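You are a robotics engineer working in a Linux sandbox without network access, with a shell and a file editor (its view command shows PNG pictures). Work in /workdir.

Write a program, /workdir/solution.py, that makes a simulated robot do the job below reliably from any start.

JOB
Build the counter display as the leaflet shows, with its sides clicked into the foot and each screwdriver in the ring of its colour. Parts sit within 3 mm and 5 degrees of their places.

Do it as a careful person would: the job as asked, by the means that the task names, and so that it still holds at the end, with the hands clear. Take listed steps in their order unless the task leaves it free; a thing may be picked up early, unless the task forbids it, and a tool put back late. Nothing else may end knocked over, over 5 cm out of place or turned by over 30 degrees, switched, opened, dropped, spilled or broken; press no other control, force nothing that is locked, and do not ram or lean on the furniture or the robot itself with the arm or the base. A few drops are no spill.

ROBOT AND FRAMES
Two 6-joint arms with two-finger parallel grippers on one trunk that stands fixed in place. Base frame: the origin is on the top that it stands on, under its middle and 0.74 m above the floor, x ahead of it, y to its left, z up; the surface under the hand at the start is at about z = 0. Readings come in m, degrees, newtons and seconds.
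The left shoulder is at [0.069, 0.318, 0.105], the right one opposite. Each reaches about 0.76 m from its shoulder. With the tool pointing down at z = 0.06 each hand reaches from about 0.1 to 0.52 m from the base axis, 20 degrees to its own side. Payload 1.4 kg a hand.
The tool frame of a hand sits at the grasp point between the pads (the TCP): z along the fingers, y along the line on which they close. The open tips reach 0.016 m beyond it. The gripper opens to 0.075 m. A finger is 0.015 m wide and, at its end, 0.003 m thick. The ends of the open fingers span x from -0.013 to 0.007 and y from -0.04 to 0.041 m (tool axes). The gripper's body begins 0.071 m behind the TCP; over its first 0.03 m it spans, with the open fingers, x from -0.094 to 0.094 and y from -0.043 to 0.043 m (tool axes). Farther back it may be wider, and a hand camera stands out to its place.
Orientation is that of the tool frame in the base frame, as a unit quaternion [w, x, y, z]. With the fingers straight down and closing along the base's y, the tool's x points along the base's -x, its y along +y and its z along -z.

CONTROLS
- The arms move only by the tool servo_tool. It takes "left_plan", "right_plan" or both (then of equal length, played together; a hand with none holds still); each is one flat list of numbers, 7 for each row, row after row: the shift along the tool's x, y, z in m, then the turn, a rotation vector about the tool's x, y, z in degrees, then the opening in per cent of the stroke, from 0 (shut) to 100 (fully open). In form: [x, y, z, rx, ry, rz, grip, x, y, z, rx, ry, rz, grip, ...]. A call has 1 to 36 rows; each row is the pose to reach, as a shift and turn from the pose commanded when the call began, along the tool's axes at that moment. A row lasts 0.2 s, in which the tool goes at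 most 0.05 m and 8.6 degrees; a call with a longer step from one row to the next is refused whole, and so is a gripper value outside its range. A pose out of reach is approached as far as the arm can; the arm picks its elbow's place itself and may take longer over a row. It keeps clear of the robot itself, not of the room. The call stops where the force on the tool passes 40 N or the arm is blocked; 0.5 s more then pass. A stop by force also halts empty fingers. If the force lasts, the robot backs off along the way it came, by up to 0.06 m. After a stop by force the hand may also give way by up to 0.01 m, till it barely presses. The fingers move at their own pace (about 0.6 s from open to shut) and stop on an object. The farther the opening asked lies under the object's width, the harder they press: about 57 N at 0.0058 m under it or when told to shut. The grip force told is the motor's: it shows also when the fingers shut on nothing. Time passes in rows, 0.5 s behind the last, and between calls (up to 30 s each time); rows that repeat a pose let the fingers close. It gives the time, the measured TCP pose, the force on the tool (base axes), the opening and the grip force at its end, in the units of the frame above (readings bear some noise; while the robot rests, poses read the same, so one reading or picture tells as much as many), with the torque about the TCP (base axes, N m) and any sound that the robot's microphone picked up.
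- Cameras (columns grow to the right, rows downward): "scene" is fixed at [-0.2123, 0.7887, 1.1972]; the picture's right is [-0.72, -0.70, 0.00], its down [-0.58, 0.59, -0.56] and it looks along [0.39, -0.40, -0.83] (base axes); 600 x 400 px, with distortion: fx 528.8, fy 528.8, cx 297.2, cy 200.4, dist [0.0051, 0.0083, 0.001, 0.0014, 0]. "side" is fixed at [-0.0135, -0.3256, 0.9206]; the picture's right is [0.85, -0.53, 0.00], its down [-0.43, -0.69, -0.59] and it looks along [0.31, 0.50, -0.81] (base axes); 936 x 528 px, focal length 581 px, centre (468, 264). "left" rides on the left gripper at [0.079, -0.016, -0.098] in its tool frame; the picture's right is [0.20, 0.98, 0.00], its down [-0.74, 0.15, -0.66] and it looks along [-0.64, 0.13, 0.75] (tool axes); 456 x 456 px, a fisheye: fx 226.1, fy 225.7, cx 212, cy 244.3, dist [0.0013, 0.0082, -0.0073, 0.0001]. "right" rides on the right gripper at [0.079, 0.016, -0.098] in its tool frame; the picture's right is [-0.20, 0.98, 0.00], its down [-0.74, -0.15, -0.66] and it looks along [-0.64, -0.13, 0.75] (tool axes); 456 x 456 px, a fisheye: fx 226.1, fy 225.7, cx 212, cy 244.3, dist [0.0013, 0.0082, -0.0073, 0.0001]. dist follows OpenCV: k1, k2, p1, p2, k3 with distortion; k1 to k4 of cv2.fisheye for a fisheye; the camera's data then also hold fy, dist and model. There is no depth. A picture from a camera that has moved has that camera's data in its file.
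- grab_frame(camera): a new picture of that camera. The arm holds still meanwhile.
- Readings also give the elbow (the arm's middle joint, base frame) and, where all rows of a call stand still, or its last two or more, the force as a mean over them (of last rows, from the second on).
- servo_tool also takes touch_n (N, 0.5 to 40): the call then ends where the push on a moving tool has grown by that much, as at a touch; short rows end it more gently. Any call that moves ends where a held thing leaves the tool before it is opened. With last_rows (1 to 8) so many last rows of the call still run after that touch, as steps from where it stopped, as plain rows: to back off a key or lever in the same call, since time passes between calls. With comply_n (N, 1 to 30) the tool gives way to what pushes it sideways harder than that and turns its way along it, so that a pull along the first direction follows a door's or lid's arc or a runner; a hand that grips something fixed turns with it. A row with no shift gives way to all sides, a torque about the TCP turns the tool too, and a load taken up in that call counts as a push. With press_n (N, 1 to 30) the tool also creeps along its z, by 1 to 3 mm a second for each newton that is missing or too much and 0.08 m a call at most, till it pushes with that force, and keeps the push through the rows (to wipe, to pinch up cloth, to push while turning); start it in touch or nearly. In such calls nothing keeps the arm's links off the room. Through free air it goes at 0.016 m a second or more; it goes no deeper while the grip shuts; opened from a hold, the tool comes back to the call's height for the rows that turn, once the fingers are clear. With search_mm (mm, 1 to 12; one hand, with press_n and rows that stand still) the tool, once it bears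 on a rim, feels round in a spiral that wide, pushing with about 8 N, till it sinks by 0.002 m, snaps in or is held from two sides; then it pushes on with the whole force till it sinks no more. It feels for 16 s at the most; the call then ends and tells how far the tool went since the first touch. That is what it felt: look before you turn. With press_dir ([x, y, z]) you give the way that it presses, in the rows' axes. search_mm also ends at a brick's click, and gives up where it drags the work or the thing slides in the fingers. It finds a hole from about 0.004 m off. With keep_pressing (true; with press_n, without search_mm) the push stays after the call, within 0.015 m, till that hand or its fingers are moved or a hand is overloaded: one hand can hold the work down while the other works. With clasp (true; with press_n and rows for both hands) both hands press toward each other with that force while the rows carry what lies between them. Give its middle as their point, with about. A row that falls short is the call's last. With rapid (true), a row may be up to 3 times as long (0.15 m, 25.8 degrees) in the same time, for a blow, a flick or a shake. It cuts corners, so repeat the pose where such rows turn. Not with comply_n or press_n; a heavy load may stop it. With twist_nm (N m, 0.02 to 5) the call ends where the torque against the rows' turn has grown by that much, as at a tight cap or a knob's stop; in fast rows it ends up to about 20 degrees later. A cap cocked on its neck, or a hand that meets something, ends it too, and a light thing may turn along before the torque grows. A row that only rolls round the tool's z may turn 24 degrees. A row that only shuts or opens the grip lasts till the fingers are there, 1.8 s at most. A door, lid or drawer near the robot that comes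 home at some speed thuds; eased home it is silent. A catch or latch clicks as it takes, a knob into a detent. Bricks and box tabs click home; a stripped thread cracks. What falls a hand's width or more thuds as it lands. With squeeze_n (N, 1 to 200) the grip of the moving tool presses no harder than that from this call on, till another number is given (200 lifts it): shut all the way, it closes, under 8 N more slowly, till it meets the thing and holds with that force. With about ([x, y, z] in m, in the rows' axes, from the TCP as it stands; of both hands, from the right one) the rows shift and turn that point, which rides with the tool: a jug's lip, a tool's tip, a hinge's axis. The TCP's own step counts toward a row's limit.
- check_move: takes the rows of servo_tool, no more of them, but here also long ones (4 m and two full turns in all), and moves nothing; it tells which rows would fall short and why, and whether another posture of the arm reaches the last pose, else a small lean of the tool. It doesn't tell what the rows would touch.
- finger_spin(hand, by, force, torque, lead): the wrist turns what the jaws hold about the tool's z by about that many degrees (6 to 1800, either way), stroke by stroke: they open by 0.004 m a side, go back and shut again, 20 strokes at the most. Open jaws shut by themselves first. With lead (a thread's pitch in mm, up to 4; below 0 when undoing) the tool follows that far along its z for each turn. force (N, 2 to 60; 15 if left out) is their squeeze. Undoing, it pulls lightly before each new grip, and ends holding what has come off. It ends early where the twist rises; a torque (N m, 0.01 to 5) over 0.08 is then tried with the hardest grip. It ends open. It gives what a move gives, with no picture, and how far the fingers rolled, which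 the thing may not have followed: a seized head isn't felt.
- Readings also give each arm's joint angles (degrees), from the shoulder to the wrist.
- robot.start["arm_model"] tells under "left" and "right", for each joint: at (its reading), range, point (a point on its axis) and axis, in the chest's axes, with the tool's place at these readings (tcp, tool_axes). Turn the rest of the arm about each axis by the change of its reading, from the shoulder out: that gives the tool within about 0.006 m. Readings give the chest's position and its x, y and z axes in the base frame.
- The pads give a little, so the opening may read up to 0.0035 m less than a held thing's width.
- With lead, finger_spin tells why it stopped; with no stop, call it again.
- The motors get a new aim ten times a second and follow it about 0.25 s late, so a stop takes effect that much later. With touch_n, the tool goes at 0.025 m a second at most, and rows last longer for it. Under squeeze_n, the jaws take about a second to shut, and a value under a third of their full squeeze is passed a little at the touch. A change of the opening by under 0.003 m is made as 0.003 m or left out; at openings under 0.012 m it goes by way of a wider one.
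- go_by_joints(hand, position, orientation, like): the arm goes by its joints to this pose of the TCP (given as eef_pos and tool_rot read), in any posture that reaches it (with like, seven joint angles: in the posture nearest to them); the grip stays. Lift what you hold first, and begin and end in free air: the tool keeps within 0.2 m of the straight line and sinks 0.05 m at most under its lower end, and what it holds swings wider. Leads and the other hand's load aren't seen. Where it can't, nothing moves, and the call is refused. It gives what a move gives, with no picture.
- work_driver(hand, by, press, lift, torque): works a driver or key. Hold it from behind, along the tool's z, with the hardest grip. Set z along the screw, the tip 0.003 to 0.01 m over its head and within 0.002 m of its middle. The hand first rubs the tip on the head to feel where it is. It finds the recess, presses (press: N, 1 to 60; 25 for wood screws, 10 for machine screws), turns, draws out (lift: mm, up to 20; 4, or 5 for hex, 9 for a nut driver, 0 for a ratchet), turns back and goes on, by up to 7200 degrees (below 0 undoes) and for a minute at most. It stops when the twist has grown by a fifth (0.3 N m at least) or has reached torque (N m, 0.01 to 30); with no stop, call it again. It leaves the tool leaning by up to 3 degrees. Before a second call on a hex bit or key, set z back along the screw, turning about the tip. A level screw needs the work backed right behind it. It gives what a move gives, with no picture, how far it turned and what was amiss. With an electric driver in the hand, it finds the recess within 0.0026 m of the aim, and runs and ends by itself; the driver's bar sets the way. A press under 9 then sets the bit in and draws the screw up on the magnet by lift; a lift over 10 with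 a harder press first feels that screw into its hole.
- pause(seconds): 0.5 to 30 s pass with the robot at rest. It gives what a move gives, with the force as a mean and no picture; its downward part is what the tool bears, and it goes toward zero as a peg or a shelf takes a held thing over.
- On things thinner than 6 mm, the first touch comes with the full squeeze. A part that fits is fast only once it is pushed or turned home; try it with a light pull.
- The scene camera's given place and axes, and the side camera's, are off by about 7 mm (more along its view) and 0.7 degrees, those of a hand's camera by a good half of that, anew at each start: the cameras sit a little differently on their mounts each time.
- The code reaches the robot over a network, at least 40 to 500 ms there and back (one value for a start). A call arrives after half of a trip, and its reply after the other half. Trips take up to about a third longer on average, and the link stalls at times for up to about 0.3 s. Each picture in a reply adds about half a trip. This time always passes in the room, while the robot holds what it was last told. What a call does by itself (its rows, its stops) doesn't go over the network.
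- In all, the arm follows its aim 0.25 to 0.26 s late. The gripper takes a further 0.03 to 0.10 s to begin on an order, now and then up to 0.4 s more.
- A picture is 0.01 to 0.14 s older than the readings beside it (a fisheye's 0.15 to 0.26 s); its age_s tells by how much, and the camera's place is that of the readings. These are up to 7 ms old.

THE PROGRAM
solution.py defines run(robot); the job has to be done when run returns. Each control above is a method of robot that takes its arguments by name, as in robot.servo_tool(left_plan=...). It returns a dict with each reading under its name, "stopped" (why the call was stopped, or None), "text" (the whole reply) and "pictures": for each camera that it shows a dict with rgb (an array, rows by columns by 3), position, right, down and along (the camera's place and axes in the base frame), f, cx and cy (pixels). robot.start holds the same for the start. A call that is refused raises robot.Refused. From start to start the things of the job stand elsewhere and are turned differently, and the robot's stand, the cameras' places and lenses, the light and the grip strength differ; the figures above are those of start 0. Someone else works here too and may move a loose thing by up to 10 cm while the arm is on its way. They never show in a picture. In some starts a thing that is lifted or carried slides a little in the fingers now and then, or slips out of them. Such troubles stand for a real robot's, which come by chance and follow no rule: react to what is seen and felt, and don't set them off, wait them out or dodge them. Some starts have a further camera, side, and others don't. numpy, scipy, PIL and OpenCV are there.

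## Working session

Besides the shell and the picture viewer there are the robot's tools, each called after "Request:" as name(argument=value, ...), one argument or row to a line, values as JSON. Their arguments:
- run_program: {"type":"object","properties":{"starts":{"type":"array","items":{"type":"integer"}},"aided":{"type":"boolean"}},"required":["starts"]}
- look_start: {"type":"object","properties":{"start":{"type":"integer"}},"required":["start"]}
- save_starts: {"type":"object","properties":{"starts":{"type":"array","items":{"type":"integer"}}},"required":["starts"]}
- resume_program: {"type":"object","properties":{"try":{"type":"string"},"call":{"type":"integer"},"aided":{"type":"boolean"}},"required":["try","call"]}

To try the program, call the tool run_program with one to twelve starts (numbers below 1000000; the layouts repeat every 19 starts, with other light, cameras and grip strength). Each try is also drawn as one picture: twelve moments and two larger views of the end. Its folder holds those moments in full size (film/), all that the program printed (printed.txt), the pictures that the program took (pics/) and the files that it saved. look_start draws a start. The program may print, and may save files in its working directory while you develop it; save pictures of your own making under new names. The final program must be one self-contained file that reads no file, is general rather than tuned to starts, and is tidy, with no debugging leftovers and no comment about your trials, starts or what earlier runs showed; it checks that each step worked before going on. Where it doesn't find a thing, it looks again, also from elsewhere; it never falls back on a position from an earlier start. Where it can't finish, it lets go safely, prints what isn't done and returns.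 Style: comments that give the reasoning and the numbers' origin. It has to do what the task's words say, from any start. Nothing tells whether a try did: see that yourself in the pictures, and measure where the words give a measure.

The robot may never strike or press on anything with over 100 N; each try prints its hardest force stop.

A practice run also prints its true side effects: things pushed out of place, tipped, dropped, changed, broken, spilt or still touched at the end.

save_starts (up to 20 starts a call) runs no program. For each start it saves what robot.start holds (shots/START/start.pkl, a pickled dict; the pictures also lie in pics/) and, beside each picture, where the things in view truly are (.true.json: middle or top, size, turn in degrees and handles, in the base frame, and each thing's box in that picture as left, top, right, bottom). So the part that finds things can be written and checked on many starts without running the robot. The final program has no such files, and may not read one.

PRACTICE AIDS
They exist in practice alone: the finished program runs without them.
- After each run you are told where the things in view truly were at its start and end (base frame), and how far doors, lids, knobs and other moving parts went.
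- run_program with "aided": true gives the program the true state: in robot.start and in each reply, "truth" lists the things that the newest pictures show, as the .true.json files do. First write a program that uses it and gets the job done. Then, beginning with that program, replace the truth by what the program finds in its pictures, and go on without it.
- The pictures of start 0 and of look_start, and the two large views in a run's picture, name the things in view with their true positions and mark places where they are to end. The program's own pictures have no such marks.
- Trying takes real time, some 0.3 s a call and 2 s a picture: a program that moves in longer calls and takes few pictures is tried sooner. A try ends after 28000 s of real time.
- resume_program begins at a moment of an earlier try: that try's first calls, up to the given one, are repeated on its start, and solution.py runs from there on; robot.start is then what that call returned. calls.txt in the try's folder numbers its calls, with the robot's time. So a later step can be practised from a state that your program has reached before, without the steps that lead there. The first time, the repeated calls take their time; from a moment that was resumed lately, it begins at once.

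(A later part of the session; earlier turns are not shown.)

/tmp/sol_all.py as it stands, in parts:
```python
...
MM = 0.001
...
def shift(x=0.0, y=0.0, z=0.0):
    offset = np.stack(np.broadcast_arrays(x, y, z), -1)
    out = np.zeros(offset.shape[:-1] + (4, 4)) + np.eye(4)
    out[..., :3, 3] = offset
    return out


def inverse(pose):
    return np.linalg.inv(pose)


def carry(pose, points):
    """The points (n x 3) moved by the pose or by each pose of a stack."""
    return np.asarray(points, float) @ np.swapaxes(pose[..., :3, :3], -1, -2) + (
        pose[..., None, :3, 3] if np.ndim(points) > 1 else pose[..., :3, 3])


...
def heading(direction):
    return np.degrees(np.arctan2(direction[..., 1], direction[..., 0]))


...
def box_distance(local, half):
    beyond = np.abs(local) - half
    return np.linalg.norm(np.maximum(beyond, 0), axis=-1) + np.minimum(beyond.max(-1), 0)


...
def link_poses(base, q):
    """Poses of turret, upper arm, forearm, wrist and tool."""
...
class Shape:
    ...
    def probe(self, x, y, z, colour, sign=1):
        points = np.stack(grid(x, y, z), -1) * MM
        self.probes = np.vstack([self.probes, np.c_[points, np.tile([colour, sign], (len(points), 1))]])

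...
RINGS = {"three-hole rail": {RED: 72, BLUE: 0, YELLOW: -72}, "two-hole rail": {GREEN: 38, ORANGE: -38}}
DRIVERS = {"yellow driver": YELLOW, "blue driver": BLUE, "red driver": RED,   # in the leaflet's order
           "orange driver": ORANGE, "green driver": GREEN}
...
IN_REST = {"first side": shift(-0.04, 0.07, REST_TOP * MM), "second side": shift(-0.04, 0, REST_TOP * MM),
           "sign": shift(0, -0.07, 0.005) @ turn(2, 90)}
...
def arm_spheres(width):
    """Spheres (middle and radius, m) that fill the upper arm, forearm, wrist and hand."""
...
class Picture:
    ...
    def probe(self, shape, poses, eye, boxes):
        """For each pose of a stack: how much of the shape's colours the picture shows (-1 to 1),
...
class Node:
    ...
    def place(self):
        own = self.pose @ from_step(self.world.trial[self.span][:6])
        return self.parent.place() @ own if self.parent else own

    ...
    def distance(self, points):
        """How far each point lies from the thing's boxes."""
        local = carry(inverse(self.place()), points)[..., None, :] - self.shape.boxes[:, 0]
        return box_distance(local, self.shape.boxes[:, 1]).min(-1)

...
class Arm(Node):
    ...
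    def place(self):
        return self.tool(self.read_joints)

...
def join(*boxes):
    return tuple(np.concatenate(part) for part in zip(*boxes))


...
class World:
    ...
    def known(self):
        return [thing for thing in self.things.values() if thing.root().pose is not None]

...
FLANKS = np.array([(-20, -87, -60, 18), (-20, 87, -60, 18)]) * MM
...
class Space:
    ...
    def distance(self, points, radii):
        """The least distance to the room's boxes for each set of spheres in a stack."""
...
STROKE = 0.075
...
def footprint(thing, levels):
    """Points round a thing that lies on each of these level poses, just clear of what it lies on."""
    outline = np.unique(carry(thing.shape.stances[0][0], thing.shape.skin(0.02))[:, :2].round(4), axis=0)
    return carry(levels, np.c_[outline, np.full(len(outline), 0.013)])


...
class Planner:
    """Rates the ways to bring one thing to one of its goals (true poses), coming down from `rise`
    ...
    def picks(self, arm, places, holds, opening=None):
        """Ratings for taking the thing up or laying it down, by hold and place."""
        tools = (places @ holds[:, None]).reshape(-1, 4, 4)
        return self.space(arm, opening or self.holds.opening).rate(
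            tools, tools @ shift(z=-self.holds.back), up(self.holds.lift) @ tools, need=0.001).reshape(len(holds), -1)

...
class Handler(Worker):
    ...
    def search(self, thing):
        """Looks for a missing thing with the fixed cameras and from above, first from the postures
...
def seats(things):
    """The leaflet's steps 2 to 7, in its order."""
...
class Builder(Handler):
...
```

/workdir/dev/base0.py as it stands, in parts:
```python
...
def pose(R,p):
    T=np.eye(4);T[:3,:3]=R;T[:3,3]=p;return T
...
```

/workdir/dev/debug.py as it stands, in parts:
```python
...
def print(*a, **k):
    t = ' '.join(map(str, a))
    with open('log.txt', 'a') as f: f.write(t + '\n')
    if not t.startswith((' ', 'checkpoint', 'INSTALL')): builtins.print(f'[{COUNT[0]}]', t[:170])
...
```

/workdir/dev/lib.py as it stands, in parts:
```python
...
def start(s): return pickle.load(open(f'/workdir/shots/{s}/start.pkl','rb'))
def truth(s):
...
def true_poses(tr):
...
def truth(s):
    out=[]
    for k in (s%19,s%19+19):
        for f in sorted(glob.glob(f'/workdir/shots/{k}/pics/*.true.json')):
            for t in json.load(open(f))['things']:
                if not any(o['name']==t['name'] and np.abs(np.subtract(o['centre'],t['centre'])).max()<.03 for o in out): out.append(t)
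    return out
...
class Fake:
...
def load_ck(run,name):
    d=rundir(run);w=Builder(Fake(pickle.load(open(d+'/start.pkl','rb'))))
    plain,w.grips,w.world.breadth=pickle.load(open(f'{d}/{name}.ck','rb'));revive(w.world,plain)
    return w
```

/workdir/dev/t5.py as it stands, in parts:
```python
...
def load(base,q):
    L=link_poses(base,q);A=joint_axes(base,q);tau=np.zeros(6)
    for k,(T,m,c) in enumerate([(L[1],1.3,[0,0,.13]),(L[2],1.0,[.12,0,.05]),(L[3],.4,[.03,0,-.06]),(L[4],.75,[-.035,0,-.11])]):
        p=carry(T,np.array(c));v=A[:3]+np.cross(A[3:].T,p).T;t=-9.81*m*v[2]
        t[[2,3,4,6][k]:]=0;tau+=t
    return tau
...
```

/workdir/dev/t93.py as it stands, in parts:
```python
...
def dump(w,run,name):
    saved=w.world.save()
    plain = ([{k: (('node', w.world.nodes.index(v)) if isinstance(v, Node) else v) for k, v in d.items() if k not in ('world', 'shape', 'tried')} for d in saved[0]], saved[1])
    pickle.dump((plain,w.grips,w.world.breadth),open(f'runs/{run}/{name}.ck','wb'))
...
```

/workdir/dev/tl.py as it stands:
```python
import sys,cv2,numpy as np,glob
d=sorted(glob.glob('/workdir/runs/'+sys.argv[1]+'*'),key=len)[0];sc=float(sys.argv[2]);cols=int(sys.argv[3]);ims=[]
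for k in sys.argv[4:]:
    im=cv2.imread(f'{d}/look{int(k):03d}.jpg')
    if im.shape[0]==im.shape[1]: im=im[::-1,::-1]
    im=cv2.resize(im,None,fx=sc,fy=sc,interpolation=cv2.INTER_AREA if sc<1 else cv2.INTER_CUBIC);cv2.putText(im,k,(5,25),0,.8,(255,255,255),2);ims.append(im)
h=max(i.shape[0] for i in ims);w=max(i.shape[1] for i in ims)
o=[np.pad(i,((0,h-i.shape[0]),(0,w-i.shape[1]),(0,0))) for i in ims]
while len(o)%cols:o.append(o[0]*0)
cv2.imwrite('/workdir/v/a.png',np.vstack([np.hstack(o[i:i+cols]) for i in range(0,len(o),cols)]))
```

```bash
cd /workdir; cat > dev/t115.py <<'E'
exec(open('/workdir/dev/lib.py').read())
import re
o=pickle.load(open('/workdir/runs/061_start0/probe.pkl','rb'))
w=Builder(Fake(start(0)));W=w.world
sph=arm_spheres(0.7*STROKE)
rows=[]
for hand,qs,text in o:
    m=re.search(r'row (\d+): the arm would meet',text)
    if not m: continue
    k=int(m.group(1))-1
    if k<17: continue
    arm=W.arms[hand]
    sp=list(sph); cam=arm.camera.pose@shift(z=-0.012); sp[-1]=np.vstack([sp[-1],[*cam[:3,3],0.022]])
    out=[]
    for q in (qs[k-1],):
        links=link_poses(arm.base,q)
        pts=np.concatenate([carry(p,s[:,:3]) for p,s in zip(links[1:],sp)]);r=np.concatenate(sp)
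        def bd(lo,hi,pts=pts,r=r):
            lo,hi=np.array(lo)*MM,np.array(hi)*MM
            d=box_distance(pts-(lo+hi)/2,(hi-lo)/2)-r[:,3];return d.min()*1e3,d.argmin()
        old,i=bd((-400,-55,0),(50,55,900))
        new=min(bd((-400,-50,0),(50,50,45))[0],bd((-400,-38,0),(38,38,110))[0],bd((-400,-25,0),(25,25,900))[0])
        fl=carry(links[-1],FLANKS[:,:3])
        newf=min(bd(a,b,fl,FLANKS)[0] for a,b in (((-400,-50,0),(50,50,45)),((-400,-38,0),(38,38,110)),((-400,-25,0),(25,25,900))))
        rad=(np.hypot(pts[:,0],pts[:,1])-r[:,3]);j=rad.argmin()
        print(hand,'tcp',(links[-1][:3,3]*1e3).round(),'old %5.1f new %5.1f flank %5.1f'%(old,new,newf),'rad %.0f'%(rad[j]*1e3),(r[j]*1e3).round(),(pts[j]*1e3).round())
E
python3 dev/t115.py
```

```text
left tcp [85. 28. 50.] old  -5.6 new   6.6 flank -14.9 rad 45 [ -4. -37. -63.  11.] [ 55.   5. 113.]
left tcp [95. -9. 50.] old  -4.1 new   8.8 flank -10.4 rad 52 [ -4. -38. -52.  12.] [ 58. -25. 101.]
left tcp [75. 58. 50.] old -32.3 new  -7.3 flank  26.3 rad 23 [-83. -37. -63.  11.] [ 29.  17. 142.]
left tcp [ 90. -13.  50.] old  -9.1 new   2.9 flank -10.1 rad 44 [ -4. -37. -63.  11.] [ 52. -16. 113.]
left tcp [ 90. -17.  22.] old -19.9 new  -0.7 flank  13.0 rad 40 [  86.  -22. -108.   22.] [-3. 62. 90.]
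left tcp [ 75. -31.  22.] old -28.6 new -11.6 flank  26.8 rad 27 [  86.  -22. -108.   22.] [ -4.  48. 105.]
left tcp [75. -9. 22.] old -41.7 new -11.7 flank  29.0 rad 13 [  86.  -22. -108.   22.] [ -2.  35. 130.]
left tcp [90. 52. 22.] old  -8.4 new   1.8 flank -42.4 rad 54 [-22. -38. -52.  12.] [60. 26. 77.]
left tcp [85. 56. 22.] old -11.0 new  -2.7 flank -30.7 rad 51 [ 75.   0. -74.  32.] [ 83.   4. 219.]
left tcp [95. 39. 22.] old  -4.9 new   7.1 flank -20.9 rad 50 [ -4. -37. -63.  11.] [57. 23. 83.]
left tcp [ 95. -16.  50.] old  -7.0 new   5.0 flank -15.0 rad 43 [ -4. -37. -63.  11.] [ 54.  -3. 109.]
left tcp [ 75. -43.  50.] old -25.7 new -12.4 flank   2.1 rad 38 [ -8. -30. -82.  15.] [ 43. -31. 131.]
left tcp [100.  24.  22.] old   5.1 new  13.4 flank -27.1 rad 56 [ -4. -38. -52.  12.] [67.  1. 72.]
left tcp [105.  57.  22.] old  -3.2 new   8.8 flank  -8.6 rad 49 [-58. -38. -52.  12.] [60.  3. 73.]
left tcp [90. 30. 50.] old -11.9 new   1.0 flank -14.8 rad 42 [ -4. -37. -63.  11.] [ 50.  17. 110.]
left tcp [105.  11.  22.] old   0.7 new  12.6 flank -31.1 rad 52 [ -4. -37. -63.  11.] [62. 14. 81.]
left tcp [ 70. -40.  50.] old -39.2 new -10.5 flank  24.2 rad 25 [  86.  -22. -108.   22.] [ 28.  38. 158.]
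left tcp [95. -5. 50.] old -17.4 new  -5.1 flank -28.8 rad 43 [-40. -38. -52.  12.] [ 50. -22. 109.]
left tcp [85. 59. 22.] old  -6.6 new   1.1 flank -35.2 rad 54 [ -4. -38. -52.  12.] [55. 35. 74.]
left tcp [ 90. -46.  22.] old  -9.2 new   1.3 flank  -4.4 rad 46 [130.   0.  60.  34.] [ 78.  17. 323.]
left tcp [85. 58. 22.] old -11.9 new  -1.2 flank -30.9 rad 51 [-40. -38. -52.  12.] [58. 22. 83.]
left tcp [75. 57. 50.] old -29.6 new  -9.6 flank  18.6 rad 23 [-83. -37. -63.  11.] [ 31.  12. 141.]
left tcp [95. -3. 50.] old  -7.8 new   4.2 flank -14.8 rad 42 [ -4. -37. -63.  11.] [ 53.  -2. 110.]
left tcp [90. 32. 50.] old  -2.4 new   8.8 flank -22.5 rad 48 [ -4. -38. -52.  12.] [ 59.   7. 100.]
left tcp [105.  10.  22.] old  -1.6 new  10.3 flank -40.3 rad 54 [-22. -38. -52.  12.] [ 64. -10.  72.]
left tcp [ 80. -50.  50.] old -18.9 new  -6.9 flank  -9.7 rad 42 [ -4. -37. -63.  11.] [ 43. -30. 110.]
left tcp [105.  21.  50.] old -13.5 new  -1.5 flank -30.7 rad 42 [130.   0.  60.  34.] [ 75.  16. 326.]
left tcp [ 95. -36.  22.] old -10.0 new   4.7 flank -42.9 rad 53 [-22. -38. -52.  12.] [ 59. -26.  79.]
left tcp [95.  7. 50.] old  -3.6 new   9.6 flank -20.7 rad 49 [ -4. -38. -52.  12.] [ 59. -13. 100.]
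left tcp [100.  18.  22.] old   1.2 new  11.1 flank -34.0 rad 52 [ -4. -38. -52.  12.] [63.  9. 74.]
left tcp [ 65. -31.  50.] old -69.0 new -39.0 flank  52.8 rad -14 [  86.  -22. -108.   22.] [  3.   8. 169.]
left tcp [105.  -9.  22.] old  -7.6 new   8.6 flank -40.0 rad 55 [-22. -38. -52.  12.] [ 63. -20.  74.]
left tcp [85. -4. 50.] old -29.1 new   0.9 flank  16.0 rad 32 [  86.  -22. -108.   22.] [ 26.  48. 165.]
left tcp [95. 26. 22.] old  -6.3 new   4.5 flank -38.2 rad 49 [-40. -38. -52.  12.] [60.  4. 86.]
left tcp [ 70. -17.  50.] old -32.2 new  -9.6 flank  26.0 rad 24 [  86.  -22. -108.   22.] [ -9.  45. 147.]
right tcp [105.  14.  22.] old  -2.9 new   7.5 flank -37.3 rad 54 [130.   0.  60.  34.] [ 85. -22. 321.]
right tcp [95.  2. 50.] old -10.8 new   2.5 flank -35.1 rad 45 [-22.  38. -52.  12.] [ 56.   8. 105.]
right tcp [80. 23. 22.] old -27.8 new  -2.8 flank  29.5 rad 27 [  82.   17. -106.   22.] [ 44. -21. 144.]
right tcp [85. 21. 50.] old -19.3 new  -7.3 flank   3.9 rad 33 [ -8.  30. -82.  15.] [ 46.  14. 128.]
right tcp [65. 41. 22.] old -45.5 new -21.0 flank  41.6 rad 10 [  82.   17. -106.   22.] [ -5. -31. 111.]
right tcp [70. 16. 50.] old -50.5 new -25.5 flank  46.7 rad 1 [  82.   17. -106.   22.] [ 21.  -8. 173.]
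right tcp [140. -51.  50.] old  -2.9 new   9.1 flank  13.1 rad 48 [-83.  37. -63.  11.] [58. 11. 91.]
right tcp [ 90. -27.  50.] old  -6.3 new   5.7 flank -24.5 rad 44 [ -4.  38. -52.  12.] [ 55.  -7. 100.]
right tcp [105. -17.  22.] old  -3.1 new  10.4 flank -39.7 rad 53 [-40.  38. -52.  12.] [62. 16. 75.]
right tcp [ 95. -14.  50.] old -20.4 new  -7.3 flank -19.3 rad 37 [-40.  38. -52.  12.] [ 48.  11. 104.]
right tcp [110. -29.  22.] old -13.0 new  -0.8 flank  29.1 rad 38 [-83.  37. -63.  11.] [ 48.  -9. 112.]
right tcp [125.  52.  50.] old  -2.7 new  29.3 flank   4.7 rad 57 [90.  0. 60. 34.] [ 91.  -1. 328.]
right tcp [125. -38.  22.] old  -7.2 new   4.8 flank   4.3 rad 46 [-83.  37. -63.  11.] [54. 19. 85.]
right tcp [120. -58.  22.] old   9.3 new  12.4 flank -23.5 rad 62 [-58.  38. -52.  12.] [73.  8. 54.]
right tcp [115. -21.  22.] old -13.1 new  -1.1 flank  -9.0 rad 46 [-83.  37. -63.  11.] [48. 31. 93.]
right tcp [90. 33. 50.] old  -9.7 new   2.3 flank -15.2 rad 42 [ -4.  37. -63.  11.] [ 52.  11. 109.]
right tcp [130. -11.  50.] old -14.7 new  -2.7 flank  -2.1 rad 45 [-83.  37. -63.  11.] [ 46.  31. 109.]
right tcp [160. -42.  50.] old   8.2 new  20.2 flank  26.8 rad 59 [-83.  37. -63.  11.] [69.  9. 87.]
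right tcp [ 90. -40.  22.] old   2.3 new   8.6 flank -18.0 rad 54 [ -4.  38. -52.  12.] [ 64. -13.  74.]
right tcp [110. -44.  50.] old -21.8 new  -1.7 flank  18.0 rad 28 [-83.  37. -63.  11.] [ 39.   5. 119.]
right tcp [95. -2. 50.] old  -4.7 new   7.3 flank -32.4 rad 46 [ -4.  38. -52.  12.] [ 57.  -7. 102.]
right tcp [100.  19.  22.] old -15.2 new   2.9 flank -40.6 rad 51 [-22.  38. -52.  12.] [60. 18. 77.]
right tcp [ 95. -15.  22.] old  -8.1 new  11.5 flank  -4.4 rad 56 [ -4.  38. -52.  12.] [67. 12. 74.]
right tcp [100. -15.  22.] old   0.9 new  10.9 flank -40.6 rad 52 [ -4.  38. -52.  12.] [ 62. -12.  74.]
right tcp [140.  53.  50.] old  -0.2 new  33.9 flank  -6.4 rad 59 [90.  0. 60. 34.] [ 93. -10. 334.]
right tcp [105.  -6.  22.] old   4.7 new  15.5 flank -21.6 rad 55 [ -4.  37. -63.  11.] [66. -2. 84.]
right tcp [105.  -3.  22.] old   7.5 new  16.7 flank -20.9 rad 58 [ -4.  38. -52.  12.] [69.  9. 74.]
right tcp [ 80. -12.  22.] old -37.7 new  -7.7 flank  18.7 rad 23 [  82.   17. -106.   22.] [ 22. -39. 141.]
right tcp [100. -31.  22.] old   3.9 new  12.5 flank -34.6 rad 55 [ -4.  38. -52.  12.] [ 65. -13.  73.]
right tcp [105.  -5.  22.] old   3.8 new  13.6 flank -37.9 rad 56 [ -4.  38. -52.  12.] [ 65. -16.  71.]
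right tcp [ 75. -57.  50.] old  -7.6 new  -3.7 flank -10.6 rad 56 [ -4.  38. -52.  12.] [ 66. -13.  97.]
right tcp [100.  -3.  22.] old   1.5 new  11.5 flank -14.4 rad 52 [ -4.  37. -63.  11.] [63.  5. 84.]
right tcp [115.  43.  22.] old -37.0 new -23.2 flank  50.9 rad 19 [  82.   17. -106.   22.] [ 35. -22. 109.]
right tcp [ 95. -33.  50.] old  -5.5 new   6.5 flank -35.6 rad 45 [-22.  38. -52.  12.] [57.  3. 93.]
right tcp [ 80. -12.  50.] old -15.6 new   0.3 flank   2.7 rad 39 [ -4.  37. -63.  11.] [ 49.  10. 113.]
right tcp [95. -4. 50.] old -12.8 new   3.6 flank -24.8 rad 44 [-40.  38. -52.  12.] [ 54.  12. 112.]
right tcp [90. 26. 50.] old  -9.9 new   2.8 flank -25.5 rad 42 [ -4.  38. -52.  12.] [53.  8. 99.]
right tcp [110. -44.  22.] old -10.9 new   1.1 flank  25.8 rad 40 [-83.  37. -63.  11.] [ 50.  -7. 107.]
right tcp [95. -4. 50.] old  -5.3 new   6.7 flank -27.1 rad 45 [ -4.  38. -52.  12.] [ 56.  -6. 101.]
right tcp [ 95. -10.  50.] old  -8.8 new   6.6 flank -17.3 rad 44 [-40.  38. -52.  12.] [ 56.   2. 114.]
right tcp [105. -36.  22.] old  -1.5 new  10.5 flank -22.1 rad 51 [-58.  38. -52.  12.] [62. 11. 81.]
right tcp [80. 41. 22.] old -26.6 new  -9.6 flank  18.5 rad 38 [  82.   17. -106.   22.] [ 33. -50. 109.]
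right tcp [105.  50.  22.] old -39.4 new -22.4 flank  38.0 rad 23 [  82.   17. -106.   22.] [ 24. -38.  84.]
```

```bash
cd /workdir; cat > dev/t116.py <<'E'
exec(open('/workdir/dev/lib.py').read())
import re
n=0
for d in sorted(glob.glob('/workdir/runs/0[3-6]*_start*')):
    if not os.path.exists(d+'/front.ck') or not os.path.exists(d+'/log.txt'): continue
    n+=1
    s=int(d.split('start')[1]);P=true_poses(truth(s))
    L=open(d+'/log.txt').read().split('\n')
    cur=None;look=0;done=set();out=[]
    for l in L:
        m=re.match(r'  look (\d+)',l)
        if m: look=int(m.group(1))
        if l.startswith(' PICK'): cur=re.match(r' PICK (.*) (left|right) at',l).group(1)
        if (l.startswith('   clamp') or 'no hand can' in l) and cur and cur not in done and cur in P and cur not in IN_REST:
            done.add(cur)
            f=f'{d}/look{look:03d}.pkl'
            if not os.path.exists(f): continue
            plain=pickle.load(open(f,'rb'))[2]
            p=[dd['pose'] for dd in plain[0] if dd.get('name')==cur][0]
            if p is None: continue
            dv=(p-P[cur])[:2,3]
            ax=2 if cur in DRIVERS else 0
            a=(heading(p[:3,ax])-heading(P[cur][:3,ax])+90)%180-90
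            if np.linalg.norm(dv)>0.025: out.append(f'{cur}: {(P[cur][:2,3]*1e3).round()} by {(dv*1e3).round()} {np.linalg.norm(dv)*1e3:.0f} turn {a:.0f}')
    if out: print(d[14:],s%19,' | '.join(out))
print(n)
E
python3 dev/t116.py
```

```text
030_start24 5 three-hole rail: [458. 153.] by [ 2. 40.] 41 turn 0
030_start27 8 two-hole rail: [ 92. 485.] by [50.  5.] 50 turn 3
031_start14 14 green driver: [206. 288.] by [12. 61.] 63 turn -0
032_start19 0 two-hole rail: [151. 210.] by [ 39. -66.] 77 turn 1
032_start20 1 three-hole rail: [458. 354.] by [-13. -59.] 61 turn -1
032_start29 10 two-hole rail: [159. 177.] by [-12. -96.] 96 turn -0
037_start50 12 yellow driver: [405. 468.] by [100.  29.] 104 turn 1
038_start55 17 two-hole rail: [154.  98.] by [-26. -74.] 79 turn -0
041_start63 6 two-hole rail: [232. 379.] by [-41.  86.] 95 turn -0
041_start65 8 yellow driver: [386. 554.] by [-49. -20.] 53 turn 1
041_start66 9 blue driver: [391. 290.] by [ 64. -15.] 66 turn 1
043_start76 0 three-hole rail: [489. 133.] by [-14.  69.] 70 turn 1 | red driver: [366. 425.] by [-10.  27.] 29 turn 14
043_start79 3 two-hole rail: [162. 228.] by [ 12. -78.] 79 turn -0
043_start82 6 three-hole rail: [468. 344.] by [-11. -48.] 50 turn -0
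043_start85 9 three-hole rail: [452. -40.] by [-29. -59.] 66 turn -0
046_start89 13 green driver: [181. 425.] by [-45.  41.] 61 turn -9
046_start93 17 three-hole rail: [462.  80.] by [ -2. -29.] 29 turn 0
046_start99 4 red driver: [369. 622.] by [-33.  52.] 61 turn -3
051_start106 11 red driver: [404. 225.] by [-57. -73.] 93 turn 1
051_start107 12 orange driver: [196. 536.] by [ 37. -41.] 55 turn 0
051_start108 13 two-hole rail: [176. 230.] by [-21.  27.] 34 turn -1
055_start112 17 orange driver: [152. 380.] by [ 94. -16.] 95 turn 1
056_start113 18 three-hole rail: [476. -19.] by [-23. -45.] 51 turn 4
056_start115 1 red driver: [369. 609.] by [-96.   0.] 96 turn 0
056_start116 2 red driver: [395. 625.] by [-27.  72.] 77 turn -2
056_start117 3 green driver: [223. 354.] by [-45.  49.] 67 turn 0
056_start120 6 blue driver: [417. 708.] by [-65.  12.] 66 turn -3
059_start133 0 three-hole rail: [489. 133.] by [-4. 68.] 68 turn -0
060_start143 10 green driver: [177. 370.] by [-40.  43.] 59 turn -6
060_start144 11 two-hole rail: [153. -36.] by [-54. -46.] 70 turn -2
060_start145 12 two-hole rail: [202. 238.] by [-20.  51.] 55 turn -1
060_start147 14 two-hole rail: [208.  92.] by [-93. -35.] 99 turn 5
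126
```

```bash
cd /workdir; cat > dev/t117.py <<'E'
# Monte Carlo: can a moved rail/driver be taken at all?
exec(open('/workdir/dev/lib.py').read())
runs={}
for d in sorted(glob.glob('/workdir/runs/0[4-6]*_start*')):
    if os.path.exists(d+'/green.ck') and os.path.exists(d+'/front.ck'):
        s=int(d.split('start')[1]);P=true_poses(truth(s))
        plain=pickle.load(open(d+'/front.ck','rb'))[0]
        p=[dd['pose'] for dd in plain[0] if dd.get('name')=='foot'][0]
        if np.linalg.norm((p-P['foot'])[:2,3])<0.015: runs[s%19]=d[14:]
order=['foot','first','second','three','two','sign','yellow','blue','red','orange','green']
rng=np.random.default_rng(1);bad=[];tot={}
part=int(sys.argv[1])
for lay in sorted(runs)[part::2]:
    for k,ck in enumerate(order[:-1]):
        if k in (0,1,4): continue
        w=load_ck(runs[lay],ck);W=w.world;seat=w.seats[k];t=seat.part
        if t.parent is not None or t.lost is not None: continue
        level=t.place()@inverse(t.shape.stances[0][0]);p0=t.place()
        a=np.arange(24)*np.pi/12+rng.uniform(0,.26);r=rng.uniform(.05,.1,24)
        D=shift(r*np.cos(a),r*np.sin(a))
        pts=footprint(t,D@level)
        room=np.min([o.distance(pts).min(1) for o in W.known() if o is not t],0)
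        room=np.minimum(room,(np.linalg.norm(pts[...,:2],axis=-1)-.05).min(1))
        for y in (-.3,.3): room=np.minimum(room,box_distance(pts-[.06,y,.013],np.array([.036,.1,.02])).min(1))
        ok=(room>0.008)&(pts[...,0].min(1)>0.0)
        Ps=[Planner(W,t,p0[None],0,narrow=n) for n in (False,True)]
        for d in D[ok]:
            res=[]
            for P in Ps:
                res.append(max(np.minimum(P.picks(arm,d@p0,P.holds.poses)[:,0],P.fits).max() for arm in P.arms))
                if res[-1]>0: break
            key=t.name if t.name in RINGS else 'stubby' if t.shape.butt<.08 else 'long'
            c=tot.setdefault(key,[0,0,0]);c[0]+=1;c[1]+=len(res)>1;c[2]+=res[-1]<=0
            if res[-1]<=0:
                bad.append((runs[lay],ck,k,d));print(lay,t.name,((d@p0)[:2,3]*1e3).round(),round(heading((d@level)[:3,0])),flush=True)
print(tot);pickle.dump(bad,open(f'/tmp/bad{part}.pkl','wb'))
E
time (OMP_NUM_THREADS=1 python3 dev/t117.py 0 > /tmp/mc0.txt & OMP_NUM_THREADS=1 python3 dev/t117.py 1 > /tmp/mc1.txt; wait); cat /tmp/mc0.txt /tmp/mc1.txt
```

```text
0 three-hole rail [585. 150.] 2
0 three-hole rail [566. 197.] 2
0 three-hole rail [580. 100.] 2
0 three-hole rail [586. 125.] 2
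4 three-hole rail [559. 371.] 0
12 three-hole rail [562. 267.] 1
14 green driver [128. 277.] -107
18 orange driver [152. 373.] -68
{'three-hole rail': [32, 6, np.int64(6)], 'two-hole rail': [64, 1, np.int64(0)], 'long': [349, 0, np.int64(0)], 'stubby': [388, 3, np.int64(2)]}
1 three-hole rail [558. 369.] -180
1 three-hole rail [559. 343.] -180
7 two-hole rail [90. -3.] -3
13 three-hole rail [547. 284.] -179
15 three-hole rail [552. 214.] 1
15 three-hole rail [558. 189.] 1
{'three-hole rail': [27, 9, np.int64(5)], 'two-hole rail': [61, 4, np.int64(1)], 'long': [257, 1, np.int64(0)], 'stubby': [334, 4, np.int64(0)]}
real	1m14.289s
user	2m14.596s
sys	0m1.584s
```

```bash
cd /workdir; sed -n 330,690p src/c_vision.py
```

```text
            np.concatenate([np.maximum(boxes[:, 1] - shrink, 1e-5) for _, boxes, shrink in items]))


def join(*boxes):
    return tuple(np.concatenate(part) for part in zip(*boxes))


class Sight:
    """The edges of one thing that a picture should show, and how the picture bears them out."""

    def __init__(self, picture, thing, shape, eye, boxes):
        self.picture, self.thing = picture, thing
        relative = inverse(eye) @ thing.place()
        edges = shape.edges
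        toward = unit(inverse(relative)[:3, 3] - edges[:, :3])
        # Edge-on, a board's edges lie so close that they get mixed up, which feigns a move within its plane.
        self.edge_on = shape.flat and np.abs(toward[:, 0]).mean() < 0.25
        first, second = (edges[:, 6:9] * toward).sum(1), (edges[:, 9:12] * toward).sum(1)
        kinds, rim = edges[:, 13].copy(), edges[:, 13] == RIM
        outline = rim & (first * second < 0)
        crease = rim & (np.minimum(first, second) > 0.15) & ((edges[:, 6:9] * edges[:, 9:12]).sum(1) < 0.3)
        kinds[outline] = OUTLINE
        keep = (kinds == OUTLINE) | crease | (~rim & (first > 0.2))
        # Round a hole the colour lies outside, so `away` always leads off the colour.
        away = edges[:, 9:12] + edges[:, 6:9] * rim[:, None] * np.where(outline, 1, -1)[:, None]
        local = carry(relative, edges[:, :3])
        pixels = picture.pixels(local)
        tangent = (picture.pixels(local + 1e-4 * edges[:, 3:6] @ relative[:3, :3].T) - pixels) / 1e-4
        length = np.linalg.norm(tangent, axis=1)
        facing = keep.sum()
        keep &= picture.within(pixels, 5) & (local[:, 2] > 0.01) & (length > 1e-3)
        if boxes is not None and keep.any():
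            keep[keep] = ~hidden(eye[:3, 3], carry(eye, local[keep]), boxes)
        normals = unit(tangent[:, ::-1] * [1, -1])
        side = picture.pixels(local + 1e-4 * away @ relative[:3, :3].T) - pixels
        self.normals = (normals * np.sign((normals * side).sum(1))[:, None])[keep]
        self.points, self.colours, self.kinds = edges[keep, :3], edges[keep, 12], kinds[keep]
        # Samples closer than about 4 pixels share their grain, so together they count as one.
        self.worth = np.minimum(length[keep] * 3.5 * MM / 4, 1)
        self.share, self.support = keep.sum() / max(facing, 1), 0.0

    def project(self, eye):
        """Pixels, and their shift along the normals for a step of the thing in base axes."""
        points = carry(self.thing.place(), self.points)
        local = carry(inverse(eye), points)
        pixels = self.picture.pixels(local)
        moved = self.picture.pixels(local + 1e-5 * eye[:3, None, :3])
        gradient = ((moved - pixels) * self.normals).sum(-1).T / 1e-5
        return pixels, np.c_[gradient, np.cross(points, gradient)]

    def contrast(self, poses):
        """For each pose of the thing in the camera's axes: how much more of its colours lies just
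        inside its edges than just outside."""
        pixels, out = self.picture.pixels(carry(poses, self.points)), np.zeros(len(poses))
        for colour in np.unique(self.colours[self.kinds != RIM]):
            own, like = (self.colours == colour) & (self.kinds != RIM), self.picture.likeness(int(colour))
            for step in (1.5 * self.normals[own], 5 * self.normals[own]):
                out += (sample(like, pixels[:, own] - step) - sample(like, pixels[:, own] + step)) @ self.worth[own]
        return out / 2

    def measure(self, eye, cover, limit):
        pixels, rows = self.project(eye)
        self.reach = np.clip(2.5 * np.sqrt(((rows @ cover) * rows).sum(1) + 0.6), 2, limit)
        offsets, self.clear = self.picture.trace(pixels, self.normals, self.reach, self.colours, self.kinds)
        self.found = pixels + offsets[:, None] * self.normals
        self.support = (self.worth * (np.abs(offsets) < 1.2) * (self.clear > 0.2)).sum() / self.worth.sum()

    def equations(self, eye):
        """Six equations of unit noise for the thing's step against the camera."""
        pixels, rows = self.project(eye)
        miss = ((self.found - pixels) * self.normals).sum(1)
        noise = self.reach / 4
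        weights = self.worth * self.clear / (noise ** 2 + miss ** 2)
        weights = weights / (1 + (weights * noise ** 2).sum() / 150)   # errors of the shape don't average out
        reduced = np.linalg.qr(np.vstack([np.c_[rows, miss] * np.sqrt(weights)[:, None], np.zeros((7, 7))]), "r")
        return reduced[:6, :6], reduced[:6, 6]


def borne_out(sights, thing):
    """The support (see Sight) for a thing together with all that stands on it."""
    own = [sight for sight in sights if sight.thing.rides(thing)]
    return sum(sight.support * sight.worth.sum() for sight in own) / (sum(sight.worth.sum() for sight in own) + 1e-9)


class World:
    def __init__(self, start):
        self.nodes, self.trial, self.cover = [], np.zeros(0), np.zeros((0, 0))
        self.rng = np.random.default_rng(0)
        self.breadth = (0.0, 0.0)   # the y of the job's outermost things
        self.arms = {hand: Arm(self, hand, start) for hand in HANDS}
        # The fixed cameras are off by about 7 mm, more along their view, and 0.7 degrees.
        self.cameras = {name: self.arms[name].camera if name in HANDS else
                        Node(self, name, None, camera_pose(data), sigma=spread((6, 6, 10), 0.6))
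                        for name, data in start["pictures"].items()}
        shapes = {"foot": foot_shape(), "rest": rest_shape(), "leaflet": leaflet_shape(), "sign": sign_shape()}
        shapes.update(dict.fromkeys(("first side", "second side"), side_shape()))
        shapes.update({name: rail_shape(rings) for name, rings in RINGS.items()})
        shapes.update({name: driver_shape(colour, colour in RINGS["two-hole rail"]) for name, colour in DRIVERS.items()})
        self.things = {name: Node(self, name, shape=shape) for name, shape in shapes.items()}

    def allot(self, node, sigma):
        span = slice(len(self.trial), len(self.trial) + len(sigma))
        self.nodes.append(node)
        self.trial = np.zeros(span.stop)
        self.cover = np.pad(self.cover, (0, len(sigma)))
        self.cover[span, span] = np.diag(sigma ** 2)
        return span

    def known(self):
        return [thing for thing in self.things.values() if thing.root().pose is not None]

    def boxes(self):
        return gather([(thing.place(), thing.shape.boxes, thing.shape.shrink) for thing in self.known()])

    def arm_boxes(self):
        return join(*(arm.boxes() for arm in self.arms.values()))

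    def picture(self, name, data):
        picture = Picture(self.cameras[name], data)
        picture.balance(picture.camera.place())
        return picture

    def commit(self, cover):
        for node in self.nodes:
            node.commit()
        self.trial, self.cover = np.zeros(len(self.trial)), (cover + cover.T) / 2

    def save(self):
        return [dict(vars(node)) for node in self.nodes], self.cover.copy()

    def restore(self, saved):
        for node, fields in zip(self.nodes, saved[0]):
            vars(node).update(fields)
        self.trial, self.cover = np.zeros(len(self.trial)), saved[1].copy()

    def sights(self, picture, things):
        eye = picture.camera.place()
        boxes = join(self.arm_boxes(), self.boxes()) if things else None
        sights = [Sight(picture, thing, thing.shape, eye, boxes) for thing in things]
        return [sight for sight in sights if sight.worth.sum() > 6]

    def fit(self, picture, choose, limits):
        """Moves the trial state till the edges agree, with ever shorter searches. `choose` gives the
        sights for the present state. Gives them and the new covariance; commit makes both last."""
        camera, cover, sights = picture.camera, self.cover, []
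        for k, limit in enumerate(limits):
            sights = choose() if k % 2 == 0 else sights
            if not sights:
                break
            slopes = [sight.thing.slope() - camera.slope() for sight in sights]
            eye = camera.place()
            for sight, slope in zip(sights, slopes):
                sight.measure(eye, slope @ (0.5 ** (2 * k) * self.cover + cover) @ slope.T / (1 + (k == 0)), limit)
            for _ in range(2):
                eye = camera.place()
                rows, misses = zip(*(sight.equations(eye) for sight in sights))
                rows = np.vstack([row @ slope for row, slope in zip(rows, slopes)])
                gain = np.linalg.solve(rows @ self.cover @ rows.T + np.eye(len(rows)), rows @ self.cover).T
                self.trial = gain @ (np.concatenate(misses) + rows @ self.trial)
            cover = self.cover - gain @ rows @ self.cover
        return sights, cover

    def fit_fingers(self, picture):
        """The open fingers show how the camera sits on the hand. A fit can lock on to one finger
        alone, so it is begun anew from other mounts till it bears out both."""
        camera, arm = picture.camera, picture.camera.parent
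        shape = finger_shape(arm.width)
        others = self.rng.multivariate_normal(np.zeros(6), 2 * self.cover[camera.span, camera.span], 15)
        for begin in (np.zeros(6), *others):
            self.trial[camera.span] = begin
            sights, cover = self.fit(picture, lambda: [Sight(picture, arm, shape, camera.place(), None)], (14, 9, 6, 4, 3, 2, 2))
            if sights[0].support > 0.85:
                self.commit(cover)
                return
            self.trial = np.zeros(len(self.trial))

    def blur(self, picture, things):
        """By about how many pixels the things as a whole may be off in the picture."""
        eye = picture.camera.place()
        middle = np.mean([thing.place()[:3, 3] for thing in things], 0)
        slope = adjoint(shift(*-middle)) @ (np.mean([thing.slope() for thing in things], 0) - picture.camera.slope())
        off = np.sqrt(np.trace(slope[:3] @ self.cover @ slope[:3].T))
        return picture.data["f"] * off / max(np.linalg.norm(middle - eye[:3, 3]), 0.2)

    def aim(self, picture, things):
        """Where edges could be mixed up, first tries many poses of the camera against the things' colours."""
        camera, boxes = picture.camera, self.arm_boxes()
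        places = [thing.place() for thing in things]
        slope = adjoint(inverse(camera.place())) @ (camera.slope() - np.mean([t.slope() for t in things], 0))
        prior = slope @ self.cover @ slope.T + np.diag(spread(0.1, 0.01) ** 2)
        eye, mean, cover = camera.place(), np.zeros(6), 2 * prior
        for count in (1500, 500, 300, 300):
            steps = self.rng.multivariate_normal(mean, cover, count, method="cholesky")
            change = eye @ inverse(eye @ from_step(steps))
            score = -0.01 * (steps @ np.linalg.inv(prior) * steps).sum(1)
            for thing, place in zip(things, places):
                value, seen = picture.probe(thing.shape, change @ place, eye, boxes)
                score += value + seen
            best = steps[np.argsort(-score)[:15]]
            mean, cover = best.mean(0), np.cov(best.T) + 0.1 * cover
        self.trial = self.cover @ slope.T @ np.linalg.solve(prior, mean)

    def guess(self, picture, shape, stance, low, high):
        """Where on the table, between two corners, the picture's colours fit a shape that rests in
        this stance. Gives the best few poses with their scores."""
        eye, boxes, rng = picture.camera.place(), self.arm_boxes(), self.rng
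        inner = shape.probes[shape.probes[:, 4] > 0]
        places = []
        for probe in rng.choice(inner, 12):
            point = carry(stance, probe[:3])
            spots = np.c_[rng.uniform(np.subtract(low, 0.1), np.add(high, 0.1), (30000, 2)), np.full(30000, point[2])]
            pixels = picture.pixels(carry(inverse(eye), spots))
            spots = spots[picture.within(pixels) & (sample(picture.likeness(int(probe[3])), pixels[None])[0] > 0.5)]
            if len(spots):
                yaws = rng.uniform(-180, 180, 900)
                places.append(np.c_[(rng.choice(spots, 900) - carry(turn(2, yaws), point))[:, :2], yaws])
        if not places:
            return []

        def poses(rows):
            return shift(rows[:, 0], rows[:, 1]) @ turn(2, rows[:, 2]) @ stance

        def score(rows):
            value, seen = picture.probe(shape, poses(rows), eye, boxes)
            return np.where(((rows[:, :2] > low) & (rows[:, :2] < high)).all(1), value / (seen + 0.25), -1)

        places = np.vstack(places)
        scores, starts = score(places), []
        for _ in range(12):
            starts.append(places[scores.argmax()])
            apart = places - starts[-1]
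            scores[(np.hypot(*apart[:, :2].T) < 0.025) & (np.abs(wrap(apart[:, 2])) < 20)] = -2
        best = np.array(starts)
        for scale in (1, 0.6, 0.35, 0.2):
            tries = best[:, None] + rng.normal(size=(len(best), 100, 3)) * np.multiply([0.009, 0.009, 6], scale)
            order = np.argsort(-score(tries.reshape(-1, 3)).reshape(len(best), -1), 1)[:, :5, None]
            best = np.take_along_axis(tries, order, 1).mean(1)
        scores, found = score(best), []
        for k in np.argsort(-scores):
            if scores[k] > max(0.25, 0.75 * scores.max()) and all(
                    np.hypot(*(best[k] - best[j])[:2]) > 0.008 or abs(wrap(best[k, 2] - best[j, 2])) > 8 for j in found):
                found.append(k)
        return [(poses(best[[k]])[0], scores[k]) for k in found[:4]]

    def members(self, thing):
        return [other for other in self.things.values() if other.rides(thing)]

    def colours(self, picture, thing, place):
        """A shape with the probes of a thing and of all that stands on it, less those that they
        would hide from each other at about this place."""
        members, shape = self.members(thing), Shape()
        if len(members) == 1:
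            return thing.shape
        eye = carry(inverse(place), picture.camera.place()[:3, 3])
        for member in members:
            probes = member.shape.probes
            points = carry(member.pose_in(thing), probes[:, :3])
            others = gather([(other.pose_in(thing), other.shape.boxes, 0) for other in members if other is not member])
            # Where a colour must not be, what stands behind counts as well.
            clear = ~hidden(eye, points + (points - eye) * (probes[:, 4:] < 0), others)
            shape.probes = np.vstack([shape.probes, np.c_[points, probes[:, 3:]][clear]])
        return shape

    def find(self, picture, thing, low, high, mark=0):
        """Looks for a thing that rests on the table or in the rest. It counts as found where its
        colours fit and most of its edges are there. Gives the new mark, if that beats the old one."""
        camera, before, members = picture.camera, self.save(), self.members(thing)
        best, last = before, shift(*camera.place()[:2, 3]) if thing.pose is None else thing.place()
        reversible = thing.name == "foot" or (thing.name == "rest" and self.things["sign"] not in members)
        for stance, sigma in thing.shape.stances:
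            for pose, score in self.guess(picture, self.colours(picture, thing, last), stance, low, high):
                if self.taken(thing, pose):
                    continue
                if reversible and pose[:3, 0] @ last[:3, 0] < 0:   # it looks alike from both ends
                    pose = pose @ turn(2, 180)
                # The guess shares the camera's error, which may be far more than its own.
                thing.reset(camera, inverse(camera.place()) @ pose, np.zeros(6))
                thing.loosen(spread((5, 5, 10), (3, 3, 4)), inverse(stance))
                thing.settle(stance, sigma)
                sights, cover = self.fit(picture, lambda: self.sights(picture, members), (8, 6, 4, 3, 2, 2))
                self.commit(cover)
                support = borne_out(sights, thing)
                if support > thing.shape.proof - 0.1 * (len(members) > 1):
                    new = score + support * (0.5 + 0.5 * max(sight.share for sight in sights))
                    best, mark = (self.save(), new) if new > mark else (best, mark)
                self.restore(before)
        self.restore(best)
        return mark

    def find_near(self, picture, thing, sights):
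        """Checks whether a thing on the table fits better somewhere near by, where someone may have put it."""
        place = thing.place()
        value, seen = picture.probe(self.colours(picture, thing, place), place[None], picture.camera.place(), self.arm_boxes())
        share = max((sight.share for sight in sights if sight.thing.rides(thing)), default=0)
        mark = max(value[0] / (seen[0] + 0.25) + borne_out(sights, thing) * (0.5 + 0.5 * share) + 0.2, 0.9)
        return self.find(picture, thing, place[:2, 3] - 0.14, place[:2, 3] + 0.14, mark) > mark

    def rivals(self, sights, sigma, about):
        """Other poses of a thing, as steps about a frame in its axes, at which its colours fit
        all these sights about as well or better."""
        frames = [inverse(sight.picture.camera.place()) @ sight.thing.place() @ about for sight in sights]

        def poses(steps):
            return [frame @ from_step(steps * sigma) @ inverse(about) for frame in frames]

        def score(steps):
            contrast = sum(sight.contrast(pose) for sight, pose in zip(sights, poses(steps)))
            return contrast / sum(sight.worth.sum() for sight in sights) - 0.001 * (steps ** 2).sum(1)

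        def apart(steps, step):
            """By how many pixels the poses differ."""
            pixels = np.concatenate([sight.picture.pixels(carry(pose, sight.points[::len(sight.points) // 12 + 1]))
                                     for sight, pose in zip(sights, poses(np.vstack([step, steps])))], 1)
            return np.linalg.norm(pixels[1:] - pixels[0], axis=-1).max(1)

        steps = self.rng.normal(size=(1500, 6)) * self.rng.uniform(0.3, 3, (1500, 1))
        scores, found = score(steps), np.zeros((1, 6))
        least = 0.9 * score(found)[0]
        for _ in range(5):
            step = steps[scores.argmax()]
            scores[apart(steps, step) < 7] = -1
            for scale in (0.6, 0.4, 0.2):
                near = step + scale * self.rng.normal(size=(80, 6))
                step = near[np.argsort(-score(near))[:5]].mean(0)
            if score(step[None])[0] > least and apart(found, step).min() > 2:
                found = np.vstack([found, step])
        return found[1:] * sigma

    def refit(self, sights, sigma, about):
        """For a thing that may have moved farther than its edges are searched for: moves it to a
        rival pose if the pictures bear that out much better. Gives whether it did."""
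        thing, before = sights[0].thing, self.save()

        def mark(step):
            thing.pose, total = thing.pose @ about @ from_step(step) @ inverse(about), 0
            thing.loosen(sigma / 2, about)
            for picture in (sight.picture for sight in sights[::-1]):
                new, cover = self.fit(picture, lambda: self.sights(picture, [thing]), (6, 4, 3, 2))
                self.commit(cover)
                total += sum(sight.support ** 3 * sight.worth.sum() * (sight.support > 0.4) for sight in new)
            state = self.save()
            self.restore(before)
            return total, state

        best, state = max(map(mark, self.rivals(sights, sigma, about)), key=lambda pair: pair[0], default=(0, None))
        if not best or best < 1.3 * mark(np.zeros(6))[0]:
            return False
        self.restore(state)
        return True

    def taken(self, thing, pose):
        """Whether the thing would lie inside another one there."""
        middle = carry(pose, thing.shape.boxes[:, 0].mean(0))
        return any(other.distance(middle) < 0.003 for other in self.known() if not other.rides(thing))

    def fill_rest(self):
        """Puts the panels where they stand at first. They make the rest easier to find, and tell its ends apart."""
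        for name, pose in IN_REST.items():
            part = self.things[name]
            part.reset(self.things["rest"], pose, np.maximum(part.shape.stances[0][1], spread(0.7, 0.4)))
```

```bash
cd /workdir; grep -n "" runs/060_start141/log.txt | grep -A14 "LAY green driver \[0.25 0.16" | cut -c1-200
```

```text
678: LAY green driver [0.25 0.16 0.04]
679:  look 294 left c915 t2260 [-2.   0.5  2.  -0.4 -0.4 -0.1] foot:0.69/99 rest:0.99/106 second:0.90/58 two:1.00/59 green:0.90/61
680:     in hand w 0.0277 [ 0.3  0.1  0.2  0.   1.5 -0.2]
681:     bear () [  24.4 -265.8   -8. ] rot [-11.2 -89.8  -9.5] F [-0.7  0.   2.6]
682:  look 295 left c920 t2269 [-1.   1.2  0.8  0.  -0.3 -0. ] yellow:0.21/6 foot:0.61/95 rest:1.00/96 second:0.95/55 two:0.97/70 green:0.85/71
683:install: found no hold that brings the green driver to its place
684:INSTALL green driver t 2274.8 call 923
685: PICK green driver right at [ 7.  0. 35.] z [-0.84  0.   -0.54] x [-0.54  0.    0.84]
686:  look 296 right c930 t2307 [ 0.6  0.4  0.9 -0.1 -0.1 -0.1] blue:0.30/19 foot:0.53/100 rest:0.96/126 leaflet:0.96/20 sign:0.49/18 second:0.96/94 three:0.88/38 two:0.84/64 yellow:0.89/64 orange:0.8
687:  look 297 right c934 t2313 [-0.  -0.4 -0.5 -0.1 -0.  -0.1] green:0.39/27 foot:0.56/99 rest:0.96/122 leaflet:0.82/24 sign:0.51/15 second:0.96/86 three:0.95/35 two:0.84/56 yellow:0.91/59 blue:0.62/
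688:  look 298 right c936 t2316 [ 0.1 -0.5 -0.9 -0.   0.1 -0.1] foot:0.39/91 sign:0.40/8 green:0.04/14 rest:0.95/119 leaflet:0.93/24 second:1.00/72 three:0.86/39 two:0.82/45 yellow:0.93/40 blue:0.80/1
689:install: the green driver is not where it was
690:INSTALL green driver t 2323.5 call 939
691: SEARCH green driver
692:  look 299 left c944 t2344 [-1.6 -1.  -0.2 -0.2 -0.3 -0.3] foot:0.70/26 rest:0.96/112 leaflet:0.90/22 second:0.93/39 three:0.84/30 two:0.86/47 green:0.95/37
```

```bash
cd /workdir; sed -n 686,712p runs/060_start141/log.txt | cut -c1-260; python3 dev/tl.py 060_start141 0.7 3 295 296 297 298 299 300
```

```text
  look 296 right c930 t2307 [ 0.6  0.4  0.9 -0.1 -0.1 -0.1] blue:0.30/19 foot:0.53/100 rest:0.96/126 leaflet:0.96/20 sign:0.49/18 second:0.96/94 three:0.88/38 two:0.84/64 yellow:0.89/64 orange:0.89/41 green:0.51/30
  look 297 right c934 t2313 [-0.  -0.4 -0.5 -0.1 -0.  -0.1] green:0.39/27 foot:0.56/99 rest:0.96/122 leaflet:0.82/24 sign:0.51/15 second:0.96/86 three:0.95/35 two:0.84/56 yellow:0.91/59 blue:0.62/21 orange:0.88/42
  look 298 right c936 t2316 [ 0.1 -0.5 -0.9 -0.   0.1 -0.1] foot:0.39/91 sign:0.40/8 green:0.04/14 rest:0.95/119 leaflet:0.93/24 second:1.00/72 three:0.86/39 two:0.82/45 yellow:0.93/40 blue:0.80/13 orange:0.55/11
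install: the green driver is not where it was
INSTALL green driver t 2323.5 call 939
 SEARCH green driver
  look 299 left c944 t2344 [-1.6 -1.  -0.2 -0.2 -0.3 -0.3] foot:0.70/26 rest:0.96/112 leaflet:0.90/22 second:0.93/39 three:0.84/30 two:0.86/47 green:0.95/37
  look 300 right c949 t2365 [ 0.1 -0.  -1.2 -0.2  0.   0.1] orange:0.42/15 foot:0.61/64 rest:0.75/100 leaflet:0.89/34 sign:0.91/36 first:0.47/27 second:0.78/70 three:0.76/57 two:0.71/72 yellow:0.98/17 blue:0.75/12 green:0.87/33
  look 301 left c953 t2382 [ 0.4 -0.7 -1.7 -0.7 -0.2 -0.4] foot:0.82/106 rest:0.96/86 leaflet:1.00/22 sign:0.96/86 first:0.75/81 second:0.88/93 three:0.82/187 two:0.96/206 yellow:0.88/42 blue:0.94/56 red:0.87/56 orange:0.77/20 green:0.94/28
  look 302 right c957 t2397 [-0.3  0.6  0.2  0.  -0.   0.2] foot:0.59/59 rest:1.00/71 leaflet:0.75/41 sign:0.70/76 second:0.87/86 three:0.81/90 two:0.77/67 yellow:0.95/39 blue:0.80/44 red:0.63/11 orange:0.83/14 green:1.00/37
  look 303 left c962 t2417 [ 0.4  2.6  0.9  0.3 -0.2  0.2] rest:0.99/74 leaflet:0.94/31 green:0.91/42
  look 304 left c965 t2426 [-0.6  0.5 -0.7  0.2 -0.2  0.1] first:0.44/52 foot:0.74/81 rest:1.00/39 leaflet:0.54/40 sign:0.76/127 second:0.91/99 three:0.82/189 two:0.85/162 yellow:0.89/61 blue:0.82/59 red:0.64/54 orange:0.89/18 green:1.00/11
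  look 305 right c968 t2439 [-1.2 -0.7 -0.2 -0.5  0.3  0.6] orange:0.40/16 foot:0.52/48 rest:0.97/80 leaflet:0.93/29 sign:0.74/46 first:0.56/34 second:0.76/61 three:0.66/49 two:0.77/57 yellow:0.97/24 blue:0.71/29 red:0.82/20 green:0.81/28
  look 306 right c970 t2443 [-0.2 -0.7 -0.4 -0.2  0.3 -0.1] rest:0.96/40 leaflet:0.85/31
  look 307 left c973 t2450 [ 0.8 -1.2 -0.8 -0.7  0.3  0.4] foot:0.71/70 leaflet:0.57/10 sign:0.95/42 first:0.62/65 three:0.88/146 two:0.97/160 yellow:0.76/20 blue:0.79/70 red:0.85/61 orange:0.88/22
  look 308 right c976 t2458 [ 0.7 -0.5 -0.3  0.1  0.1 -0.1] rest:0.86/32 leaflet:0.79/28
  look 309 left c979 t2468 [-1.7  1.5 -0.  -0.2 -0.  -0.1] blue:0.12/19 foot:0.96/28 leaflet:0.68/34 sign:0.82/96 first:0.72/36 two:0.62/23 red:0.66/16
  look 310 right c982 t2479 [ 0.2 -0.6 -0.3 -0.3 -0.   0. ] rest:0.97/20 leaflet:0.87/20
  look 311 left c985 t2490 [ 0.   0.4 -0.8  0.4 -0.1 -0.1] foot:0.59/31 sign:0.96/13 first:0.89/35 three:0.93/18 two:0.89/33
  look 312 left c987 t2493 [0.7 0.2 0.1 0.1 0.3 0.5] foot:0.54/23 first:0.84/40 three:1.00/14 two:0.98/39
install: the green driver is nowhere to be seen
INSTALL green driver t 2496.5 call 989
 SEARCH green driver
  look 313 left c992 t2507 [-1.3 -0.8 -0.5 -0.2 -0.1 -0.3] foot:0.76/26 rest:0.98/108 leaflet:0.94/23 second:0.97/40 three:0.86/31 two:0.91/48 green:0.95/37
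  look 314 right c997 t2527 [-0.1 -0.1 -1.  -0.1 -0.1  0.1] orange:0.20/14 foot:0.63/64 rest:0.75/101 leaflet:0.83/34 sign:0.94/37 first:0.53/27 second:0.78/69 three:0.79/61 two:0.73/72 yellow:0.98/18 blue:0.80/11 red:0.94/11 green:0.83/33
  look 315 left c1001 t2544 [ 0.4 -0.4 -1.1 -0.6 -0.1 -0.3] foot:0.81/106 rest:0.96/85 leaflet:1.00/21 sign:0.96/85 first:0.79/82 second:0.89/93 three:0.85/187 two:0.96/207 yellow:0.96/44 blue:0.88/61 red:0.90/57 orange:0.56/20 green:0.97/28
  look 316 right c1005 t2558 [-0.1  0.4  0.4  0.1 -0.1  0.1] foot:0.66/60 rest:1.00/72 leaflet:0.76/41 sign:0.63/76 second:0.87/87 three:0.83/90 two:0.81/66 yellow:0.97/40 blue:0.78/44 red:0.65/11 orange:0.83/14 green:1.00/37
```

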